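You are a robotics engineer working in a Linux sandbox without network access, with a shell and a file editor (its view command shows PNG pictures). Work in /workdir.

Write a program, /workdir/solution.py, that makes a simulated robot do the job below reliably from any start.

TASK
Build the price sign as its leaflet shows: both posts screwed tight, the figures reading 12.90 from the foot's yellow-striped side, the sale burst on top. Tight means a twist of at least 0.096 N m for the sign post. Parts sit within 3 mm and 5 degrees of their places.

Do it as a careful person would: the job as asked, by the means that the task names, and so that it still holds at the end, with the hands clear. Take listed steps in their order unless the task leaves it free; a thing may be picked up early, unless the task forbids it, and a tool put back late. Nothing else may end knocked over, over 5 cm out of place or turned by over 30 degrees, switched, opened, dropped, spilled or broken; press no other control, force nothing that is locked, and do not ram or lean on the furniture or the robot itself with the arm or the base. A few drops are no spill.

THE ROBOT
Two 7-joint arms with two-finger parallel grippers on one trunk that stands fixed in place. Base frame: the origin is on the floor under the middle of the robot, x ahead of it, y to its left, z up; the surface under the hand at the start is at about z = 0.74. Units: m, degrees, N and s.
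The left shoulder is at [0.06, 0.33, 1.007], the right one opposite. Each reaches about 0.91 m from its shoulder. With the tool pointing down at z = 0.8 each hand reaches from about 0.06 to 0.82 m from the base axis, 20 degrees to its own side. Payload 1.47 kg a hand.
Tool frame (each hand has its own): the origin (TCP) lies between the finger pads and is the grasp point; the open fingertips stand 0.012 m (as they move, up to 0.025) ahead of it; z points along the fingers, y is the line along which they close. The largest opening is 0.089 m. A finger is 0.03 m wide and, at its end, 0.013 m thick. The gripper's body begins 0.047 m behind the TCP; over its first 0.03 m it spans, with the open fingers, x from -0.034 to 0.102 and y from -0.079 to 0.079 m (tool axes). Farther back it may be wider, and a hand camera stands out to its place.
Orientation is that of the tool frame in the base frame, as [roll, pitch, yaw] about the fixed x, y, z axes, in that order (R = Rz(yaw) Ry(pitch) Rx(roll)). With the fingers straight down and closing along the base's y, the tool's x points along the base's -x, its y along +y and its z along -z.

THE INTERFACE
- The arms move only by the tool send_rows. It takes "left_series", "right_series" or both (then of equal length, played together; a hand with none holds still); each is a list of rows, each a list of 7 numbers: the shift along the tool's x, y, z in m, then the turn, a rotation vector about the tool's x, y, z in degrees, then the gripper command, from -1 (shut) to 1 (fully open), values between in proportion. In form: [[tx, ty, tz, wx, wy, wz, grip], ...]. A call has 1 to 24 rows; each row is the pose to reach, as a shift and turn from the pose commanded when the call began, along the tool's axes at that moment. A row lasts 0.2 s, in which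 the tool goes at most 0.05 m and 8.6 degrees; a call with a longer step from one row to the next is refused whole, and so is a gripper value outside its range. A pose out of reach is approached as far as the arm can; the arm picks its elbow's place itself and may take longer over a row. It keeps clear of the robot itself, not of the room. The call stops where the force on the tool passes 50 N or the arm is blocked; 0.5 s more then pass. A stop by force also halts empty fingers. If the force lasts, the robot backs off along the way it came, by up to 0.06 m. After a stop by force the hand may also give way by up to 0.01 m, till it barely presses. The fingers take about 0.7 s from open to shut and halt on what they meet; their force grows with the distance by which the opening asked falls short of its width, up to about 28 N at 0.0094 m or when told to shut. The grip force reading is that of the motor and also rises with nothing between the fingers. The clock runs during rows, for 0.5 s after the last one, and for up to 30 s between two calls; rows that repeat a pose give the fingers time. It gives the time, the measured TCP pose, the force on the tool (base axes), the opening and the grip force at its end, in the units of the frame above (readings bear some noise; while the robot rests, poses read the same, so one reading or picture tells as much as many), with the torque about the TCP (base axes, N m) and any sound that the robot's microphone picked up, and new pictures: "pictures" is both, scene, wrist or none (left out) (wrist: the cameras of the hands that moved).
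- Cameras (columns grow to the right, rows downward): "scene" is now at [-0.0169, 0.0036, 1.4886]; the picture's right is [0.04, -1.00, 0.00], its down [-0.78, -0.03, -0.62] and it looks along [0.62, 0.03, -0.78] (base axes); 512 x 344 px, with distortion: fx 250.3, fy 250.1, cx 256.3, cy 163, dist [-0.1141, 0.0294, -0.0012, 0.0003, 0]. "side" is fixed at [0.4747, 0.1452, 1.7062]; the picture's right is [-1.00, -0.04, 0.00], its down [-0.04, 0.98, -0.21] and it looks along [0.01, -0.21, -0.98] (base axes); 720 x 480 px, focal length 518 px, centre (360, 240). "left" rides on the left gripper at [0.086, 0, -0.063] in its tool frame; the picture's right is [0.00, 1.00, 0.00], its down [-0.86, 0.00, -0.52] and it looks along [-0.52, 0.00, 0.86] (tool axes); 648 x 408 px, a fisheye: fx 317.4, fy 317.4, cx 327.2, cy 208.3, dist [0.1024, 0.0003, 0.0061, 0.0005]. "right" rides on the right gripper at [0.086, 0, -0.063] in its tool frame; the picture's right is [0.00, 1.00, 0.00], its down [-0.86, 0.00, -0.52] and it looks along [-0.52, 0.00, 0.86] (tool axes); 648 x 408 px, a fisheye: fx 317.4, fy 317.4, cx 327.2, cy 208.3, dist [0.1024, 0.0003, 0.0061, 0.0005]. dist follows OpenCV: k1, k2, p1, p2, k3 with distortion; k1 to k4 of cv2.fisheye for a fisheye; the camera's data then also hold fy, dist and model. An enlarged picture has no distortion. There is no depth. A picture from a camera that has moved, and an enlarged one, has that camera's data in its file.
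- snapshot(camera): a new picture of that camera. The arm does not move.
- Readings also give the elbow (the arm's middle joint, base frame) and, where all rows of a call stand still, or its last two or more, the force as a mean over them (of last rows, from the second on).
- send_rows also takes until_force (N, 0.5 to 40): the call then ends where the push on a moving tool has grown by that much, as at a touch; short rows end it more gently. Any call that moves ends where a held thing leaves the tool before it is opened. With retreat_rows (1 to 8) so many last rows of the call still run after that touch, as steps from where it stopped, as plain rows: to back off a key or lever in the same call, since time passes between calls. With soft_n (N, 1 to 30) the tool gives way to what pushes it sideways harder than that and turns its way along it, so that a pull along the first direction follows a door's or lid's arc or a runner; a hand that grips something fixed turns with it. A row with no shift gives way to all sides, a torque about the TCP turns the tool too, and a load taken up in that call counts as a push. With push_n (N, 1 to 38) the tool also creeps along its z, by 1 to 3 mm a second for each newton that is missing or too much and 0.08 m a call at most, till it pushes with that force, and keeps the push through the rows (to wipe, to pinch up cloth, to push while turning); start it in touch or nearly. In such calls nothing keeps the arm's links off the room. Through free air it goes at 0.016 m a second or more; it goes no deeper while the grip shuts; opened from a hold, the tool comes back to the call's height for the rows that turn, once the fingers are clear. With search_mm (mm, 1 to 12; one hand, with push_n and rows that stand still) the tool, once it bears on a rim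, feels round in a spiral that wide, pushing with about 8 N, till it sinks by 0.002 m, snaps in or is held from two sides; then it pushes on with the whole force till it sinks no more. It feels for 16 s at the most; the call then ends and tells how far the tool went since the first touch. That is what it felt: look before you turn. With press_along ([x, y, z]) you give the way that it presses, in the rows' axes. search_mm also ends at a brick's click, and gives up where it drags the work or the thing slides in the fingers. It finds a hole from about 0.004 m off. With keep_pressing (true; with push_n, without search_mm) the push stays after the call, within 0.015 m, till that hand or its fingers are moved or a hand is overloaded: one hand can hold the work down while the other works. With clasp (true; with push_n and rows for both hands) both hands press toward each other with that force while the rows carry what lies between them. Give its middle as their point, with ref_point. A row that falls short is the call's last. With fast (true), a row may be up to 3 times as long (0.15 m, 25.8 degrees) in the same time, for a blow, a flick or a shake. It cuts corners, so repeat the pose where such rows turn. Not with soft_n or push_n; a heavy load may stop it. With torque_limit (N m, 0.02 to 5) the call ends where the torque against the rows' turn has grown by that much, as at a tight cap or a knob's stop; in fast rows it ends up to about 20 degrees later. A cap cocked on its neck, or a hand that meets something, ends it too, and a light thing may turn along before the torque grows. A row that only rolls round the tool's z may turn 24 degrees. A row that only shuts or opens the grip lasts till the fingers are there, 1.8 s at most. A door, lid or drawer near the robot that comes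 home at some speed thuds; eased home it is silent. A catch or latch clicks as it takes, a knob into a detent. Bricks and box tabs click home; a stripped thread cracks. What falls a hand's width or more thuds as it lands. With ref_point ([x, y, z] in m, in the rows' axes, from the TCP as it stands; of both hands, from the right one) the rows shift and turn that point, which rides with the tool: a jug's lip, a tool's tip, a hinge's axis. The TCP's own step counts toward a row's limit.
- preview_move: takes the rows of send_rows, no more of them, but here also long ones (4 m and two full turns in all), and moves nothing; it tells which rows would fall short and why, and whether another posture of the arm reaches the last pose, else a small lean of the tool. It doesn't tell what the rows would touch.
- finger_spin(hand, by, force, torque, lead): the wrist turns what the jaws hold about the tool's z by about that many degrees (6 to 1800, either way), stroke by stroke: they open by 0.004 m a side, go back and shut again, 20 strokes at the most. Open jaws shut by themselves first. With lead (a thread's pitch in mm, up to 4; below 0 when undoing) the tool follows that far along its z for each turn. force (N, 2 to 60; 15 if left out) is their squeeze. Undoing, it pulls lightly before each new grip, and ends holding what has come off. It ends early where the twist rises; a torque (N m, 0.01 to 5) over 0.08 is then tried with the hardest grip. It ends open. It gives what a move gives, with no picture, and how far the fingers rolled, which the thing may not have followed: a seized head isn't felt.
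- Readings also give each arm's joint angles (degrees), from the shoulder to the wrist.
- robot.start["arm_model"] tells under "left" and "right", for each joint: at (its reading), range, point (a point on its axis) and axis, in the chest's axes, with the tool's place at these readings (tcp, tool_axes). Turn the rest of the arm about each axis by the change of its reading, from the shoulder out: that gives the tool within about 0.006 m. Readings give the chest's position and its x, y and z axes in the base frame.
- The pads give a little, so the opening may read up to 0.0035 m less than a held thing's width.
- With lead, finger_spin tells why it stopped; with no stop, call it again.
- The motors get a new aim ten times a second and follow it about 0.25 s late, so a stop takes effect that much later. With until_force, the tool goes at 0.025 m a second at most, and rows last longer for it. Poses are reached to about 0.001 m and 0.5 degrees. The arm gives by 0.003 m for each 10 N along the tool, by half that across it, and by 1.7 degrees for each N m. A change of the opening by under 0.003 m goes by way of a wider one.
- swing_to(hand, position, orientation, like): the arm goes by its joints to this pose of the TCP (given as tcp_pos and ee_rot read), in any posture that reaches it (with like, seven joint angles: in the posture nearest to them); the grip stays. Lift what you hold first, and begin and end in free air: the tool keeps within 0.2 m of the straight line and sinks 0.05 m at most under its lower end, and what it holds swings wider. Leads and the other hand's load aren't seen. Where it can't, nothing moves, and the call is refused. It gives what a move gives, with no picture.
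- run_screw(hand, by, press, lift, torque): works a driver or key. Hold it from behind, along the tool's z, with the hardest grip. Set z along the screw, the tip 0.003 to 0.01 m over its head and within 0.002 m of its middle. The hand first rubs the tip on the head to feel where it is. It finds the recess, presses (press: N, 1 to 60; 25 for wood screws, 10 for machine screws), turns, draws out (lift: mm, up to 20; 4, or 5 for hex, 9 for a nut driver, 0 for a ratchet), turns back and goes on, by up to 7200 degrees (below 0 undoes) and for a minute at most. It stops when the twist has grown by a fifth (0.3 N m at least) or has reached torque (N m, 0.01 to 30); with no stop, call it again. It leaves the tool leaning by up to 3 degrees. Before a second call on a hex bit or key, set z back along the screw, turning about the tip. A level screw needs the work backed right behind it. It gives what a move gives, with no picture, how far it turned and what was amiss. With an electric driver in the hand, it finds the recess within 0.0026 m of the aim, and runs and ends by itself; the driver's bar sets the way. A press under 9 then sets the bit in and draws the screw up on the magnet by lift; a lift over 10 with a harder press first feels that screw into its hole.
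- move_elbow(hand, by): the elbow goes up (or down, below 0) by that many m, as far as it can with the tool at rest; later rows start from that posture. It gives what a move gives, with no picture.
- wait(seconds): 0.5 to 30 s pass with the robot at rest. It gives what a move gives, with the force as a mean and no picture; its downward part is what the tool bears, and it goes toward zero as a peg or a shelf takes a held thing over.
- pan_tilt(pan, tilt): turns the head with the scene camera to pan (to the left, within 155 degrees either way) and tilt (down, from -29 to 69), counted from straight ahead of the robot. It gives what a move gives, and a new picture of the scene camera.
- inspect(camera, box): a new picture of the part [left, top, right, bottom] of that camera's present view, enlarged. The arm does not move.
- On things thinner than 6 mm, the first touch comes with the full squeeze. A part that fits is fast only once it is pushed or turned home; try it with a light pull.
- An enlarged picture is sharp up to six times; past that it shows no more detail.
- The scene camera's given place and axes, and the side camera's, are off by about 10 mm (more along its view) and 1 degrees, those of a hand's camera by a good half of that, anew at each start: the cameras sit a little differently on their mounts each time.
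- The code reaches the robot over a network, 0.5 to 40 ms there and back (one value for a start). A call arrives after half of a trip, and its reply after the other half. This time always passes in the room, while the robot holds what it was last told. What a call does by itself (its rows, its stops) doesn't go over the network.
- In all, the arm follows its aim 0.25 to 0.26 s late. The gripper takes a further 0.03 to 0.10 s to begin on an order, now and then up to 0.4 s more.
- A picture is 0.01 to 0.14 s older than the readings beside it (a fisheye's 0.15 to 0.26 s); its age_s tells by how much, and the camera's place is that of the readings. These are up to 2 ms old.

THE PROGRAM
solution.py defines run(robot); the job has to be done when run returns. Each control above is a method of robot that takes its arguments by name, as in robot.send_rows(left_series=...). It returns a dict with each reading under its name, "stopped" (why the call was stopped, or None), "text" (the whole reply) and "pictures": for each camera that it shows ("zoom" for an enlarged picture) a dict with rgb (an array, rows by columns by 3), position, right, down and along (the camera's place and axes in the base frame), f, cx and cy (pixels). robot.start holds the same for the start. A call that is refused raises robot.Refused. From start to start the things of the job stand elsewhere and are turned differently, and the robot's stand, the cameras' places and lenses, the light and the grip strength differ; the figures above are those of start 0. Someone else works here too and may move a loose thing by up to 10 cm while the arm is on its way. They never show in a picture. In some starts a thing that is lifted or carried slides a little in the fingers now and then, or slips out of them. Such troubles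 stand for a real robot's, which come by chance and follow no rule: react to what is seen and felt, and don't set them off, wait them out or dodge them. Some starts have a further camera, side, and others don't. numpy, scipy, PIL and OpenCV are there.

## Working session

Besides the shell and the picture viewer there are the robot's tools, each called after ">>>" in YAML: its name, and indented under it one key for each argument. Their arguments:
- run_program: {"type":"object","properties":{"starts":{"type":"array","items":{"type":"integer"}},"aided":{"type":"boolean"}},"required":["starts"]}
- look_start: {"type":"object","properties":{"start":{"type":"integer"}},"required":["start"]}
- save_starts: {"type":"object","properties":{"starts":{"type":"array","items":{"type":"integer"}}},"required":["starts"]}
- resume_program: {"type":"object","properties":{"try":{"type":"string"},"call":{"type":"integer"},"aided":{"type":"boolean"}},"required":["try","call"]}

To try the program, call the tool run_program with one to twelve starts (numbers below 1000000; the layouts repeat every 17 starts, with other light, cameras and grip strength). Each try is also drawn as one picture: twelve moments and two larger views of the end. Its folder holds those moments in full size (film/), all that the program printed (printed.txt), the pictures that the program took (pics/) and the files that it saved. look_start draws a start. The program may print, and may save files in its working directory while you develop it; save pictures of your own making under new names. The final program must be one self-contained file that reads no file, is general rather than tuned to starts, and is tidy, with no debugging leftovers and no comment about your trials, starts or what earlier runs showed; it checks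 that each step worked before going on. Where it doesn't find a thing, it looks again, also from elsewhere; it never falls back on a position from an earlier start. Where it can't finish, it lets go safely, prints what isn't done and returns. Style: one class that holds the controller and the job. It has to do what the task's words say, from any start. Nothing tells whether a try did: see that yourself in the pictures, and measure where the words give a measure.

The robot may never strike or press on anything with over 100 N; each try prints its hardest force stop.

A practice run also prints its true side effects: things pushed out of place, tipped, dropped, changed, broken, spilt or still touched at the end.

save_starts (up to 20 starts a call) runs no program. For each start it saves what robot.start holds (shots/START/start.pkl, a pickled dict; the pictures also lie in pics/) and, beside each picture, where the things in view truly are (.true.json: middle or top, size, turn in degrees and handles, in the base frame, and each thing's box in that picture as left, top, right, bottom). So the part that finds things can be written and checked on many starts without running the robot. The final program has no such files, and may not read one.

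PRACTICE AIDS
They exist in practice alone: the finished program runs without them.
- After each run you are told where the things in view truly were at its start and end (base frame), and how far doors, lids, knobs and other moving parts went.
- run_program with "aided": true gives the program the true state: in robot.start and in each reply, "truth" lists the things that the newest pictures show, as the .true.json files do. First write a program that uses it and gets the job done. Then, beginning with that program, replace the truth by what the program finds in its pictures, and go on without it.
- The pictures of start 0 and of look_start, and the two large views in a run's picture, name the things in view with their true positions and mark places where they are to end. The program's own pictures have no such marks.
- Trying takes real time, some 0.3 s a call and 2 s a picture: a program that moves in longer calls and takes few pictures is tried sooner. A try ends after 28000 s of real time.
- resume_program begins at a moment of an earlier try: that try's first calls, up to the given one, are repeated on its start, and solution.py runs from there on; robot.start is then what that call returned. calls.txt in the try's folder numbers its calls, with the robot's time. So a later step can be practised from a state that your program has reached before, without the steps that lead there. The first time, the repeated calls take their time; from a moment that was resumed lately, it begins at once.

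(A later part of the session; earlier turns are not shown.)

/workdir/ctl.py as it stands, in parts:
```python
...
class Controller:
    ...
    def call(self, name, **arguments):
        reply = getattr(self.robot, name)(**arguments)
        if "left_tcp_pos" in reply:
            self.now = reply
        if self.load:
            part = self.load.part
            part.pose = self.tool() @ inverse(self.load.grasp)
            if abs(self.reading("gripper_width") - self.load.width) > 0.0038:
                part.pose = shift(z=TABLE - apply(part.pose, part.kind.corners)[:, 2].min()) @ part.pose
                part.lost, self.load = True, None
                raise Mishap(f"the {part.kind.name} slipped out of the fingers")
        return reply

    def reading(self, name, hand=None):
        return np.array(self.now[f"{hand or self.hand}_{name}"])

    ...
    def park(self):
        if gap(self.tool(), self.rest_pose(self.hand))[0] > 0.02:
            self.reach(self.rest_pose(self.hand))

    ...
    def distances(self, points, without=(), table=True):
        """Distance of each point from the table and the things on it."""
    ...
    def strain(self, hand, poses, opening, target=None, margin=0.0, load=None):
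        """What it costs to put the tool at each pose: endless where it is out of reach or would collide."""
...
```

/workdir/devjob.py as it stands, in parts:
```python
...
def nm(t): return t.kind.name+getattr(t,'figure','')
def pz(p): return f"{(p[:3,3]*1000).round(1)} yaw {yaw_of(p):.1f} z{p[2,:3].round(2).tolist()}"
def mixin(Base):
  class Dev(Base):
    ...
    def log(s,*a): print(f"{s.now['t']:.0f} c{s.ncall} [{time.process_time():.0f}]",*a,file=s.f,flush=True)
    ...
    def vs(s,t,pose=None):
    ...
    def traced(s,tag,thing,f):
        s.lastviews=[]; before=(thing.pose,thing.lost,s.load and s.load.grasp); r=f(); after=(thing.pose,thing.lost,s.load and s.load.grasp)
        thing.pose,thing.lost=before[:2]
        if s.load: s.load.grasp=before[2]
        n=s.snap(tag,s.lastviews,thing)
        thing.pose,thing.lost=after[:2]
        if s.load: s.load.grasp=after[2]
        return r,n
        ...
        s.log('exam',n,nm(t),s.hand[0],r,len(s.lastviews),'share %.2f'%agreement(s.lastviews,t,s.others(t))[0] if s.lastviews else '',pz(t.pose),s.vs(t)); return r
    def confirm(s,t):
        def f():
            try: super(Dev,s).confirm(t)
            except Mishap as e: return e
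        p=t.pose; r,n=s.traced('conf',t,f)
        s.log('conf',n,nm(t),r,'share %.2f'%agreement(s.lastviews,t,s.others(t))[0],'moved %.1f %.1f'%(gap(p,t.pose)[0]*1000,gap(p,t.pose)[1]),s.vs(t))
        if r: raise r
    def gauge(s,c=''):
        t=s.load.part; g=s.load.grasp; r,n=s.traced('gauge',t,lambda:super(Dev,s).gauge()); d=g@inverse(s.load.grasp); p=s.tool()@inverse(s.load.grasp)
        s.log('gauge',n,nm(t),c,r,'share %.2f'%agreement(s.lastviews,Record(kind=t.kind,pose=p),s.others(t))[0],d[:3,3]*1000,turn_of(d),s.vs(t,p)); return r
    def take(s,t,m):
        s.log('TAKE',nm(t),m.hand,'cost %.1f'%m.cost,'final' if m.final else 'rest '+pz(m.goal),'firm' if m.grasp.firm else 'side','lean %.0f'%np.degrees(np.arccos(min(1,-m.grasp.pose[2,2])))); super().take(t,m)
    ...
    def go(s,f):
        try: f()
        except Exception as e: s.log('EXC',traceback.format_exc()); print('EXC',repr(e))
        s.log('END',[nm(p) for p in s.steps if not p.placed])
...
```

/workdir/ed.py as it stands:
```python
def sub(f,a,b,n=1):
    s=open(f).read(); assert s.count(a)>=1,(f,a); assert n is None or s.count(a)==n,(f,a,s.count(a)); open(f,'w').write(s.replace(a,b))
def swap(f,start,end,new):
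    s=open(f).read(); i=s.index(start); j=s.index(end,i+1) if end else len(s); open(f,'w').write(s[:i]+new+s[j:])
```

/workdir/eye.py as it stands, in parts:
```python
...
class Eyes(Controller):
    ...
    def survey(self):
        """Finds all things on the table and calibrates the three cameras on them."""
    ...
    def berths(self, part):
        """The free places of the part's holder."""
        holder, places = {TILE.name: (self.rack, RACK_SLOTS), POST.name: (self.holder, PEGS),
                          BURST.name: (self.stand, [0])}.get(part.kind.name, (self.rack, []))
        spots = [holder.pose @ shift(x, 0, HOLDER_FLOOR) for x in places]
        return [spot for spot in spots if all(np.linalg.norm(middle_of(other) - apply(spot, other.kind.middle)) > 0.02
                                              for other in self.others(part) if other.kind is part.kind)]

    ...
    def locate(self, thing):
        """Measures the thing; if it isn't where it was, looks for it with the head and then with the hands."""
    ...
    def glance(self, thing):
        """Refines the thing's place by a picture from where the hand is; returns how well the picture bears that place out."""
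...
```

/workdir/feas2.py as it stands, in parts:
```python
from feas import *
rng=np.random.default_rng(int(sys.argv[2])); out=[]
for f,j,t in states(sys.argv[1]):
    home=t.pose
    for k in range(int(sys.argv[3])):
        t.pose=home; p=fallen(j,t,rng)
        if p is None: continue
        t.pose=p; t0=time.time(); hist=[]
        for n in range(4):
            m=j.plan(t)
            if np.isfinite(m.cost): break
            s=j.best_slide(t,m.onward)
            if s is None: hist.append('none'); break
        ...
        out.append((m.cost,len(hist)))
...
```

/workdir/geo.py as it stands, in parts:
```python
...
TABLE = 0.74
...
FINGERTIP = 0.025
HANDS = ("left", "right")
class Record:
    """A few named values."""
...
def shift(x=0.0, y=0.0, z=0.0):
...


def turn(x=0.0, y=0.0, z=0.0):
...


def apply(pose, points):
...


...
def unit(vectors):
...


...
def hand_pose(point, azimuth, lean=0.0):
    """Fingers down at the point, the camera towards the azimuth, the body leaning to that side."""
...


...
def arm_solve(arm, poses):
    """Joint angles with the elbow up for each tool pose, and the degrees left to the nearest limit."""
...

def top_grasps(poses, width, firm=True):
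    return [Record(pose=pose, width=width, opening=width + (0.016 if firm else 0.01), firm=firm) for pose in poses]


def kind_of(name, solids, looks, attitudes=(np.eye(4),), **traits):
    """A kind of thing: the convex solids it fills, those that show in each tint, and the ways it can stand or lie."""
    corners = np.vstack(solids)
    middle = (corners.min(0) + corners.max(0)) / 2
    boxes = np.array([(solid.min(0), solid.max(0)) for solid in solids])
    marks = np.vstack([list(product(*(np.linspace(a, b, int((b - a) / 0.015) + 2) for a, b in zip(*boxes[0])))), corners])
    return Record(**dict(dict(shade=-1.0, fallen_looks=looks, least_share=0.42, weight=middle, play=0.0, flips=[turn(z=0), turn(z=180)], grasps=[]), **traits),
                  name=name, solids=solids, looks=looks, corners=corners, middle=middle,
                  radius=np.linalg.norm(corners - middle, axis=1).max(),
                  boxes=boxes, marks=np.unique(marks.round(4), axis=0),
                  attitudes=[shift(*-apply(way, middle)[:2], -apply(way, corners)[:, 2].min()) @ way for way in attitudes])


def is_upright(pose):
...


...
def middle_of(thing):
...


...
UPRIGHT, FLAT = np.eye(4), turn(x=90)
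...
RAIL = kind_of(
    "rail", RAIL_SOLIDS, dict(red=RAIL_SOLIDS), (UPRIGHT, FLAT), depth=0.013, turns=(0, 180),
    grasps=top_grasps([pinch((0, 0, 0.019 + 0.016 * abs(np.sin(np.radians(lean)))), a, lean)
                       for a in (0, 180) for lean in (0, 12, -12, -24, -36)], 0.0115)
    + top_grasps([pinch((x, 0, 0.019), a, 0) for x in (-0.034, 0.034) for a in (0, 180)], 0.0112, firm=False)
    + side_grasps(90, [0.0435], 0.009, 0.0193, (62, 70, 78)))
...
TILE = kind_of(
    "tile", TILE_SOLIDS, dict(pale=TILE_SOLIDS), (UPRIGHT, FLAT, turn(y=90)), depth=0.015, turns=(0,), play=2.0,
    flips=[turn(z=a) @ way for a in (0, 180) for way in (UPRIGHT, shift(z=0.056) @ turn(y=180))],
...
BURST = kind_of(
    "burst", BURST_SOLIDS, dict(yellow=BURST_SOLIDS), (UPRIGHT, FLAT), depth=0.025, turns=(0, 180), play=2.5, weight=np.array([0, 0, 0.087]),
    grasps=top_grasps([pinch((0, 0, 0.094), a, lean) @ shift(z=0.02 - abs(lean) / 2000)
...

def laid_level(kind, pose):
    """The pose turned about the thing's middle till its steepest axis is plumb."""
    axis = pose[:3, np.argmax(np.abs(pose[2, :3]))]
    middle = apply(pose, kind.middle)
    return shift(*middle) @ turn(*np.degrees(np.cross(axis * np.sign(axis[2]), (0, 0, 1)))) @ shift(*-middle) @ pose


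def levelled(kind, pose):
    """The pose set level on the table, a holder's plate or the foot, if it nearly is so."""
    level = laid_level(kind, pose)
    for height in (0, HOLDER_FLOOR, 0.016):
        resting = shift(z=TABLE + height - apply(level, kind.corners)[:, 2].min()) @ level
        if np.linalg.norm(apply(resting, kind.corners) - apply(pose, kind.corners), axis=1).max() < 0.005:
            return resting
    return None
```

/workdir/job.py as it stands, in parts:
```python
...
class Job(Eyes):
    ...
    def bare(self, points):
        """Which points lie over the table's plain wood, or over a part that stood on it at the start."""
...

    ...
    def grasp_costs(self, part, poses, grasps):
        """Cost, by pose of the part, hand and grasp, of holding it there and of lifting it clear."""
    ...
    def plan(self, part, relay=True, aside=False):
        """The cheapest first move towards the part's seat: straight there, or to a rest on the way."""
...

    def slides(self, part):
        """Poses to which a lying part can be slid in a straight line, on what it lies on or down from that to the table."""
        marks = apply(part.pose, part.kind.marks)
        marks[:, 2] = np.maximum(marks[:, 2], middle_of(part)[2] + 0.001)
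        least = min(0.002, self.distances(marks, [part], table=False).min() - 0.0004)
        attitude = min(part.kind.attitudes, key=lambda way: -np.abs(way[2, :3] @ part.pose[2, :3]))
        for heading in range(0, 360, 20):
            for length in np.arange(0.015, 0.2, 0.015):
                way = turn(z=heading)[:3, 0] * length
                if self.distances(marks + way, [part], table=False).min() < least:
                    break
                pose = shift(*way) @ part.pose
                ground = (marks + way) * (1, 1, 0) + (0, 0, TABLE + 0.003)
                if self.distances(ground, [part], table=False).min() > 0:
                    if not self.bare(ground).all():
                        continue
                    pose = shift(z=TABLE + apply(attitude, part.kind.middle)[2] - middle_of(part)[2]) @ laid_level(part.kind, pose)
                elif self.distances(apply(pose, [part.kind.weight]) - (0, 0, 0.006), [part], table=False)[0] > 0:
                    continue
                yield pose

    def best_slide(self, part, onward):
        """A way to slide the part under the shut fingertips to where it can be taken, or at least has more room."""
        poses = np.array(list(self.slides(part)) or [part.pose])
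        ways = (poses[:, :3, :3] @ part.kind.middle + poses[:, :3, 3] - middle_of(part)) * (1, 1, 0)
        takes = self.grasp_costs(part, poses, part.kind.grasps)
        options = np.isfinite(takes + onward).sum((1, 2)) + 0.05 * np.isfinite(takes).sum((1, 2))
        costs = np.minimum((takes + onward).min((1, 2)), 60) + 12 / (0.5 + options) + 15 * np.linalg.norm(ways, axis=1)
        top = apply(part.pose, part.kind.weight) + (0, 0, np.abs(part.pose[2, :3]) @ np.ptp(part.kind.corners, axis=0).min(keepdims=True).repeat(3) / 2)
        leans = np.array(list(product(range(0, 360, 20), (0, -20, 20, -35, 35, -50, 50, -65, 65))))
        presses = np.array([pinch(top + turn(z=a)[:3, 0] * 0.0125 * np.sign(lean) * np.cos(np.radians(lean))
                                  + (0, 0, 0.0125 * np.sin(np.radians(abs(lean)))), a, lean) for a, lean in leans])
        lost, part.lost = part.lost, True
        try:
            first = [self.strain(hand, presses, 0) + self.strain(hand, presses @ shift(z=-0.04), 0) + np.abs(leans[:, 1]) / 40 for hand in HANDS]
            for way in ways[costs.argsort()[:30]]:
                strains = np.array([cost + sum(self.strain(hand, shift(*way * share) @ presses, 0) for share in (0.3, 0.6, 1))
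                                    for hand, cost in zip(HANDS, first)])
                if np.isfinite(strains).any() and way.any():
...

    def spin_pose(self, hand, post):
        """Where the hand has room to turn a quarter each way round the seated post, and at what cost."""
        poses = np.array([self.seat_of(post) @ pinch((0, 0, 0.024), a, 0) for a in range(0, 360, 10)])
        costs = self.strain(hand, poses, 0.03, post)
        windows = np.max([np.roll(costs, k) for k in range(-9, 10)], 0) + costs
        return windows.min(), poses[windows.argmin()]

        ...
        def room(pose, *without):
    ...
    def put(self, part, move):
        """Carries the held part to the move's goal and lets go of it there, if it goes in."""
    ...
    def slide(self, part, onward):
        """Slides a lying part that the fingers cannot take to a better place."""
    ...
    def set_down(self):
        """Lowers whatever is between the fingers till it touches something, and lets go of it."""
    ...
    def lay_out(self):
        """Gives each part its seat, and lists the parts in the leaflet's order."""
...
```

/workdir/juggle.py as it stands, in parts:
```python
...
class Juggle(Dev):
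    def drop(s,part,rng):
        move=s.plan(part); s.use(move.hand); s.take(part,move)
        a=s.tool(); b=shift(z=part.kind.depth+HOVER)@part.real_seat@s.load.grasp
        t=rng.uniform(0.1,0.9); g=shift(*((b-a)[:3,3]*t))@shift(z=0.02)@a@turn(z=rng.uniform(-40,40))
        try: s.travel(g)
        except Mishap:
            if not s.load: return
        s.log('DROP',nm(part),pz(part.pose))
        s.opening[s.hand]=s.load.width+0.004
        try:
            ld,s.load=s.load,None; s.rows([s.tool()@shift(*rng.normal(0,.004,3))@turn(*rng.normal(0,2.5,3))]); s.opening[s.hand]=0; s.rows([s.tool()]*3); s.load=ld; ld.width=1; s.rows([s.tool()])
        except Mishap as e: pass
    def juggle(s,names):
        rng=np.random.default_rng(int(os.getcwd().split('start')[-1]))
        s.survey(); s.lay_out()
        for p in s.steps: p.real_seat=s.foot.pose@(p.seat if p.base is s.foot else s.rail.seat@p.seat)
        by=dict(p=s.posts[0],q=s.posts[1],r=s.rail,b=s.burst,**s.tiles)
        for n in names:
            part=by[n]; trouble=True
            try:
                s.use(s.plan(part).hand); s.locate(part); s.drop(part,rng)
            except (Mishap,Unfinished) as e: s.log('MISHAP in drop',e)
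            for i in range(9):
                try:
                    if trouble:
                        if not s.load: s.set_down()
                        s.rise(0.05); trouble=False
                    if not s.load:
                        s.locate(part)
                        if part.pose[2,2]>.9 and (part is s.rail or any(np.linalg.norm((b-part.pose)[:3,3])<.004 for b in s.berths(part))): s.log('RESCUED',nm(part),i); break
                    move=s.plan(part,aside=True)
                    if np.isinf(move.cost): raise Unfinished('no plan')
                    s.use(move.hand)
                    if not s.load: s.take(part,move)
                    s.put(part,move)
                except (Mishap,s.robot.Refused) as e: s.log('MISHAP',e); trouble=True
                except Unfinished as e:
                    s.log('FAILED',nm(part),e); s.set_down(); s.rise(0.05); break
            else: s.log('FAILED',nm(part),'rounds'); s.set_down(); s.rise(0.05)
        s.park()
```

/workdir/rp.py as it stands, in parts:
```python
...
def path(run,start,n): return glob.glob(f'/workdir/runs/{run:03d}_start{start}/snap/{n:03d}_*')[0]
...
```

```bash
cd /workdir && cat > t1.py <<'EOF'
from ed import *
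swap('job.py','    def slides(','    def spin_pose(','''    def slides(self, part):
        """Poses to which a lying part can be slid in a straight line, on what it lies on or down from that to the table."""
        marks = apply(part.pose, np.vstack([part.kind.weight, part.kind.marks]))
        marks[:, 2] = np.maximum(marks[:, 2], middle_of(part)[2] + 0.001)
        least = min(0.002, self.distances(marks, [part], table=False).min() - 0.001)
        for heading in range(0, 360, 15):
            for length in np.arange(0.015, 0.2, 0.015):
                way = turn(z=heading)[:3, 0] * length
                if self.distances(marks + way, [part], table=False).min() < least:
                    break
                pose, ground = shift(*way) @ part.pose, (marks + way) * (1, 1, 0) + (0, 0, TABLE + 0.003)
                borne = self.distances(ground, [part], table=False) == 0
                if borne[0]:
                    yield pose
                elif not borne.any() and self.bare(ground).all():
                    yield set_on(part.kind, laid_level(part.kind, pose), TABLE)

    def best_slide(self, part, onward):
        """A way to slide the part under the shut fingertips to where it can be taken, or at least has more room."""
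        kind, poses = part.kind, np.array(list(self.slides(part)))
        if not len(poses):
            return None
        points = poses[:, :3, :3] @ kind.weight + poses[:, :3, 3]
        ways = (points - apply(part.pose, kind.weight)) * (1, 1, 0)
        takes = self.grasp_costs(part, poses, kind.grasps) + onward
        costs = np.minimum(takes.min((1, 2)), 60) + 12 / (0.5 + np.isfinite(takes).sum((1, 2))) + 15 * np.linalg.norm(ways, axis=1)
        costs -= 60 * np.minimum(0.1, self.distances(points + (0, 0, 0.06), [part], table=False))
        top = apply(part.pose, kind.weight) + (0, 0, np.ptp(kind.corners[:, 1]) / 2)
        for way, lead in product(ways[costs.argsort()[:30]], (0, 0.15, 0.3)):
            presses = shift(*top + unit(way) * lead * min(kind.radius, 0.06 - 0.04 * (kind is RAIL))) @ PRESSES
            stages = [presses @ shift(z=-0.04)] + [shift(*way * share) @ presses for share in (0, 0.3, 0.6, 1)]
            strains = np.array([sum(self.strain(hand, stage, 0, part) for stage in stages) + 3 * presses[:, 2, 2] for hand in HANDS])
            if np.isfinite(strains).any():
                hand, press = np.unravel_index(strains.argmin(), strains.shape)
                return Record(hand=HANDS[hand], press=presses[press], way=way)
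        return None

''')
sub('job.py','''            presses = shift(*top + unit(way) * lead * min(kind.radius, 0.06 - 0.04 * (kind is RAIL))) @ PRESSES''','''            presses = shift(*top + unit(way) * lead * kind.face) @ PRESSES''')
sub('job.py','(0, 0.15, 0.3)):','(0, 0.5, 1)):')
sub('geo.py','weight=middle, play','weight=middle, face=0.004, play')
sub('geo.py','weight=np.array([0, 0, 0.087]),','weight=np.array([0, 0, 0.089]), face=0.022,')
sub('geo.py','depth=0.015, turns=(0,), play=2.0,','depth=0.015, turns=(0,), play=2.0, face=0.013,')
sub('geo.py','(UPRIGHT, FLAT), depth=0.013, turns=(0, 180),','(UPRIGHT, FLAT), depth=0.013, turns=(0, 180), weight=np.array([0, 0, 0.01]),')
sub('geo.py','''def top_grasps(''','''# Poses in which the shut fingertips, or their lower corner, press on the origin.
PRESSES = np.array([hand_pose((0, 0, 0), azimuth, lean) @ shift(0.0115 * np.sign(lean), 0, -FINGERTIP)
                    for azimuth, lean in product(range(0, 360, 20), (0, -20, 20, -35, 35, -50, 50, -65, 65))])


def top_grasps(''')
sub('geo.py','''def laid_level(''','''def set_on(kind, pose, height):
    """The pose raised or lowered till the thing's lowest corner is at that height."""
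    return shift(z=height - apply(pose, kind.corners)[:, 2].min()) @ pose


def laid_level(''')
sub('geo.py','resting = shift(z=TABLE + height - apply(level, kind.corners)[:, 2].min()) @ level','resting = set_on(kind, level, TABLE + height)')
sub('ctl.py','''                part.pose = shift(z=TABLE - apply(part.pose, part.kind.corners)[:, 2].min()) @ part.pose
                part.lost, self.load = True, None''','''                part.pose, part.lost, self.load = set_on(part.kind, part.pose, TABLE), True, None''')
EOF
python t1.py; python - <<'EOF'
import sys; sys.path.insert(0,'/workdir')
from job import *
for p in PRESSES[:5]: print([round(float(z),4) for z in apply(p,[(-.0125,0,FINGERTIP),(.0125,0,FINGERTIP)])[:,2]])
EOF
```

```text
[0.0, 0.0]
[-0.0082, 0.0003]
[0.0003, -0.0082]
[-0.0138, 0.0006]
[0.0006, -0.0138]
```

```bash
cd /workdir && sed -i 's/shift(0.0115 \* np.sign(lean), 0, -FINGERTIP)/shift(-0.0125 * np.sign(lean), 0, -FINGERTIP)/' geo.py && (timeout 560 python feas2.py burst 1 4 > /tmp/b.txt 2>&1 &) ; timeout 280 python feas2.py rail 1 3; timeout 280 python feas2.py tile 1 2; cat /tmp/b.txt
```

```text
016_start50 rail inf [[7.0, 13.0], [11.0, 11.0], [-11.0, 11.0], [-11.0, 11.0]] foot frame [ 7.286 16.731 27.   ] 14.3s
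rail 21 inf 0.047619047619047616 slid 0.5238095238095238 two relays 0.14285714285714285
tile 56 inf 0.0 slid 0.17857142857142858 two relays 0.375
015_start2 burst inf [[11.0, -11.0], [-13.0, 8.0], [-13.0, 8.0], [14.0, -4.0]] foot frame [-31.311  23.96   18.2  ] 37.4s
015_start3 burst 30 [[0.0, -30.0], [4.0, -14.0], [-21.0, -21.0]] foot frame [-27.659  36.419  18.2  ] 8.9s
016_start39 burst inf [[7.0, -13.0], [-4.0, 14.0], [4.0, -14.0], [-4.0, 14.0]] foot frame [-17.221 -26.133  18.2  ] 35.4s
burst 28 inf 0.07142857142857142 slid 0.5357142857142857 two relays 0.39285714285714285
```

```bash
cd /workdir && cat > t1.py <<'EOF'
from ed import *
swap('devjob.py','    def confirm(','    def gauge(','''    def glance(s,t):
        p=t.pose; r,n=s.traced('conf',t,lambda:super(Dev,s).glance(t))
        s.log('conf',n,nm(t),'None' if r>.62 else 'LOW','share %.2f'%r,'moved %.1f %.1f'%(gap(p,t.pose)[0]*1000,gap(p,t.pose)[1]),s.vs(t)); return r
    def best_slide(s,t,o):
        m=super().best_slide(t,o); s.log('SLIDE',nm(t),m and (m.hand,m.way*1000,'lean %.0f'%np.degrees(np.arccos(-m.press[2,2]))),'from',middle_of(t)*1000); return m
    def travel(s,g):
        r=super().travel(g)
        if not r: s.log('  UNREACHED',s.hand,pz(g),s.reading('joint angles'),arm_solve(s.arms[s.hand],g[None])[0][0])
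        return r
    def likely(s,t,g,*a):
        r=super().likely(t,g,*a); s.log('likely',nm(t),[(round(float(next(x[0] for x in g if x[1] is p)),2),(apply(p,t.kind.middle)*1000).round().astype(int).tolist()) for p in r]); return r
''')
swap('juggle.py','        try: s.travel(g)','        s.log(','''        try: s.travel(g)
        except Mishap: return
''')
swap('juggle.py','    def juggle(',None,'''    def juggle(s,names,force=False):
        rng=np.random.default_rng(int(os.getcwd().split('start')[-1]))
        s.survey(); s.lay_out()
        for p in s.steps: p.real_seat=s.foot.pose@(p.seat if p.base is s.foot else s.rail.seat@p.seat)
        by=dict(p=s.posts[0],q=s.posts[1],r=s.rail,b=s.burst,**s.tiles)
        for n in names:
            part=by[n]; trouble=True; once=force
            try:
                s.use(s.plan(part).hand); s.locate(part); s.drop(part,rng)
            except (Mishap,Unfinished) as e: s.log('MISHAP in drop',e)
            for i in range(12):
                try:
                    if trouble:
                        if not s.load: s.set_down()
                        trouble=False
                    if not s.load:
                        s.locate(part)
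                        if part.pose[2,2]>.9 and (part is s.rail or any(np.linalg.norm((b-part.pose)[:3,3])<.004 for b in s.berths(part))): s.log('RESCUED',nm(part),i); break
                    move=s.plan(part,aside=True)
                    if np.isinf(move.cost) or once and not s.load and not is_upright(part.pose):
                        once=False; s.slide(part,move.onward); continue
                    s.use(move.hand)
                    if not s.load: s.take(part,move)
                    s.put(part,move)
                except (Mishap,s.robot.Refused) as e: s.log('MISHAP',e); trouble=True
                except Unfinished as e:
                    s.log('FAILED',nm(part),e); s.set_down(); break
            else: s.log('FAILED',nm(part),'rounds'); s.set_down()
        s.park()
''')
sub('juggle.py','''g=shift(*((b-a)[:3,3]*t))@shift(z=0.02)@a@turn(z=rng.uniform(-40,40))''','''g=shift(*((b-a)[:3,3]*t))@shift(z=0.02)@a@turn(z=rng.uniform(-40,40))@turn(x=30*(part is s.rail))''')
EOF
python t1.py; cat > solution.py <<'EOF'
import sys; sys.path.insert(0,'/workdir')
from juggle import *
def run(robot):
    d=Juggle(robot); d.go(lambda:d.juggle('1brp',True))
EOF
```

```text
(no output)
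```

>>> run_program:
  starts: [0,2,3,8]
  aided: true

```text
start 0: the program ran to its end; ended at 1502 s after 1159 calls; force stops 3, the hardest at 50 N; side effects: none; picture: runs/021_start0/film.png
truly, at the start (base frame, m): sign foot middle [0.521, 0.07, 0.754], turned 167.0 degrees; figure rail middle [0.541, -0.136, 0.759], turned -46.0 degrees; figure one tile middle [0.412, -0.078, 0.776], turned -45.0 degrees; figure two tile middle [0.554, -0.22, 0.776], turned -45.0 degrees; figure nine tile middle [0.365, -0.03, 0.776], turned -45.0 degrees; figure zero tile middle [0.46, -0.125, 0.776], turned -45.0 degrees; sale burst middle [0.714, -0.099, 0.812], turned -45.0 degrees; sign post middle [0.401, 0.139, 0.789], turned -45.0 degrees; sign post middle [0.457, 0.196, 0.789], turned -45.0 degrees; figure seven tile middle [0.507, -0.172, 0.776], turned -45.0 degrees; figure five tile middle [0.318, 0.017, 0.776], turned -45.0 degrees; price sign leaflet middle [0.727, 0.207, 0.873], turned -47.0 degrees
truly, at the end (base frame, m): sign foot middle [0.521, 0.07, 0.754], turned 167.0 degrees; figure rail middle [0.535, -0.046, 0.751], turned -40.0 degrees; figure one tile middle [0.413, -0.078, 0.776], turned 135.0 degrees; figure two tile middle [0.554, -0.22, 0.776], turned -45.0 degrees; figure nine tile middle [0.365, -0.03, 0.776], turned -45.0 degrees; figure zero tile middle [0.46, -0.125, 0.776], turned -45.0 degrees; sale burst middle [0.715, -0.099, 0.812], turned 135.0 degrees; sign post middle [0.401, 0.139, 0.789], turned -45.0 degrees; sign post middle [0.58, 0.16, 0.781], turned 10.0 degrees; figure seven tile middle [0.508, -0.171, 0.776], turned -45.0 degrees
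truly, parts that move: pink tray left inner wall turns from 90 (shut) to 0 (open) degrees: 0 at the start, 0 to 0 on the way, 0 at the end; pink tray left wall top turns from 90 (shut) to 0 (open) degrees: 0 at the start, 0 to 0 on the way, 0 at the end; pink tray left front ear turns from 90 (shut) to 0 (open) degrees: 0 at the start, 0 to 0 on the way, 0 at the end; pink tray left outer wall turns from 90 (shut) to 0 (open) degrees: 0 at the start, 0 to 0 on the way, 0 at the end; pink tray left back ear turns from 90 (shut) to 0 (open) degrees: 0 at the start, 0 to 0 on the way, 0 at the end
/workdir/devjob.py:74: RuntimeWarning: invalid value encountered in arccos
  m=super().best_slide(t,o); s.log('SLIDE',nm(t),m and (m.hand,m.way*1000,'lean %.0f'%np.degrees(np.arccos(-m.press[2,2]))),'from',middle_of(t)*1000); return m

start 2: the program ran to its end; ended at 560 s after 512 calls; force stops 0; side effects: none; picture: runs/021_start2/film.png
truly, at the start (base frame, m): sign foot middle [0.615, 0.15, 0.754], turned -38.0 degrees; figure rail middle [0.471, 0.038, 0.759], turned -49.0 degrees; figure one tile middle [0.412, -0.007, 0.776], turned -45.0 degrees; figure two tile middle [0.554, -0.149, 0.776], turned -45.0 degrees; figure nine tile middle [0.365, 0.04, 0.776], turned -45.0 degrees; figure zero tile middle [0.46, -0.054, 0.776], turned -45.0 degrees; sale burst middle [0.714, -0.029, 0.812], turned -45.0 degrees; sign post middle [0.401, 0.21, 0.789], turned -45.0 degrees; sign post middle [0.458, 0.267, 0.789], turned -45.0 degrees; figure seven tile middle [0.507, -0.102, 0.776], turned -45.0 degrees; figure five tile middle [0.318, 0.088, 0.776], turned -45.0 degrees; price sign leaflet middle [0.765, 0.26, 0.873], turned -43.0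 degrees; pink tray left inner wall middle [0.765, -0.246, 0.741], turned to 0.0 degrees (shut 90.0, open 0.0)
truly, at the end (base frame, m): sign foot middle [0.615, 0.15, 0.754], turned -38.0 degrees; figure rail middle [0.605, 0.135, 0.776], turned -68.0 degrees; figure one tile middle [0.413, -0.007, 0.776], turned -45.0 degrees; figure two tile middle [0.554, -0.149, 0.776], turned -45.0 degrees; figure nine tile middle [0.365, 0.04, 0.776], turned -45.0 degrees; figure zero tile middle [0.46, -0.054, 0.776], turned -45.0 degrees; sale burst middle [0.714, -0.029, 0.812], turned 135.0 degrees; sign post middle [0.401, 0.21, 0.789], turned -45.0 degrees; sign post middle [0.494, 0.239, 0.781], turned -78.0 degrees; figure five tile middle [0.318, 0.088, 0.776], turned -45.0 degrees
truly, parts that move: pink tray left inner wall turns from 90 (shut) to 0 (open) degrees: 0 at the start, 0 to 0 on the way, 0 at the end; pink tray left wall top turns from 90 (shut) to 0 (open) degrees: 0 at the start, 0 to 0 on the way, 0 at the end; pink tray left front ear turns from 90 (shut) to 0 (open) degrees: 0 at the start, 0 to 0 on the way, 0 at the end; pink tray left outer wall turns from 90 (shut) to 0 (open) degrees: 0 at the start, 0 to 0 on the way, 0 at the end; pink tray left back ear turns from 90 (shut) to 0 (open) degrees: 0 at the start, 0 to 0 on the way, 0 at the end
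/workdir/devjob.py:74: RuntimeWarning: invalid value encountered in arccos
  m=super().best_slide(t,o); s.log('SLIDE',nm(t),m and (m.hand,m.way*1000,'lean %.0f'%np.degrees(np.arccos(-m.press[2,2]))),'from',middle_of(t)*1000); return m

start 3: the program ran to its end; ended at 771 s after 637 calls; force stops 1, the hardest at 50 N; side effects: none; picture: runs/021_start3/film.png
truly, at the start (base frame, m): sign foot middle [0.606, 0.095, 0.754], turned -64.0 degrees; figure rail middle [0.635, -0.127, 0.759], turned 125.0 degrees; figure one tile middle [0.448, -0.042, 0.776], turned -45.0 degrees; figure two tile middle [0.59, -0.184, 0.776], turned -45.0 degrees; figure nine tile middle [0.4, 0.005, 0.776], turned -45.0 degrees; figure zero tile middle [0.495, -0.09, 0.776], turned -45.0 degrees; sale burst middle [0.749, -0.064, 0.812], turned -45.0 degrees; sign post middle [0.436, 0.175, 0.789], turned -45.0 degrees; sign post middle [0.493, 0.231, 0.789], turned -45.0 degrees; figure seven tile middle [0.542, -0.137, 0.776], turned -45.0 degrees; figure five tile middle [0.353, 0.052, 0.776], turned -45.0 degrees; pink tray left inner wall middle [0.8, -0.281, 0.741], turned to 0.0 degrees (shut 90.0, open 0.0)
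truly, at the end (base frame, m): sign foot middle [0.606, 0.095, 0.754], turned -64.0 degrees; figure rail middle [0.521, 0.0, 0.759], turned 135.0 degrees; figure one tile middle [0.448, -0.042, 0.776], turned 135.0 degrees; figure two tile middle [0.59, -0.184, 0.776], turned -45.0 degrees; figure nine tile middle [0.4, 0.005, 0.776], turned -45.0 degrees; figure zero tile middle [0.495, -0.09, 0.776], turned -45.0 degrees; sale burst middle [0.745, -0.069, 0.812], turned 135.0 degrees; sign post middle [0.436, 0.175, 0.789], turned -45.0 degrees; sign post middle [0.493, 0.231, 0.789], turned -166.0 degrees; figure five tile middle [0.353, 0.052, 0.776], turned -45.0 degrees
truly, parts that move: pink tray left inner wall turns from 90 (shut) to 0 (open) degrees: 0 at the start, 0 to 0 on the way, 0 at the end; pink tray left wall top turns from 90 (shut) to 0 (open) degrees: 0 at the start, 0 to 0 on the way, 0 at the end; pink tray left front ear turns from 90 (shut) to 0 (open) degrees: 0 at the start, 0 to 0 on the way, 0 at the end; pink tray left outer wall turns from 90 (shut) to 0 (open) degrees: 0 at the start, 0 to 0 on the way, 0 at the end; pink tray left back ear turns from 90 (shut) to 0 (open) degrees: 0 at the start, 0 to 0 on the way, 0 at the end

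start 8: the program ran to its end; ended at 629 s after 494 calls; force stops 1, the hardest at 50 N; side effects: none; picture: runs/021_start8/film.png
truly, at the start (base frame, m): sign foot middle [0.654, 0.106, 0.754], turned -41.0 degrees; figure rail middle [0.767, -0.195, 0.759], turned -134.0 degrees; figure one tile middle [0.518, -0.042, 0.776], turned -45.0 degrees; figure two tile middle [0.661, -0.184, 0.776], turned -45.0 degrees; figure nine tile middle [0.471, 0.005, 0.776], turned -45.0 degrees; figure zero tile middle [0.566, -0.09, 0.776], turned -45.0 degrees; sale burst middle [0.82, -0.064, 0.812], turned -45.0 degrees; sign post middle [0.507, 0.175, 0.789], turned -45.0 degrees; sign post middle [0.564, 0.231, 0.789], turned -45.0 degrees; figure seven tile middle [0.613, -0.137, 0.776], turned -45.0 degrees; figure five tile middle [0.424, 0.052, 0.776], turned -45.0 degrees
truly, at the end (base frame, m): sign foot middle [0.654, 0.106, 0.754], turned -41.0 degrees; figure rail middle [0.62, -0.22, 0.759], turned -45.0 degrees; figure one tile middle [0.518, -0.042, 0.776], turned -45.0 degrees; figure two tile middle [0.66, -0.186, 0.776], turned -45.0 degrees; figure nine tile middle [0.471, 0.005, 0.776], turned -45.0 degrees; figure zero tile middle [0.566, -0.09, 0.776], turned -45.0 degrees; sale burst middle [0.82, -0.064, 0.812], turned -45.0 degrees; sign post middle [0.507, 0.175, 0.789], turned -45.0 degrees; sign post middle [0.563, 0.231, 0.789], turned -141.0 degrees
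truly, parts that move: pink tray left inner wall turns from 90 (shut) to 0 (open) degrees: 0 at the start, 0 to 0 on the way, 0 at the end; pink tray left wall top turns from 90 (shut) to 0 (open) degrees: 0 at the start, 0 to 0 on the way, 0 at the end; pink tray left front ear turns from 90 (shut) to 0 (open) degrees: 0 at the start, 0 to 0 on the way, 0 at the end; pink tray left outer wall turns from 90 (shut) to 0 (open) degrees: 0 at the start, 0 to 0 on the way, 0 at the end; pink tray left back ear turns from 90 (shut) to 0 (open) degrees: 0 at the start, 0 to 0 on the way, 0 at the end; pink tray front wall turns from 90 (shut) to 0 (open) degrees: 0 at the start, 0 to 0 on the way, 0 at the end
```

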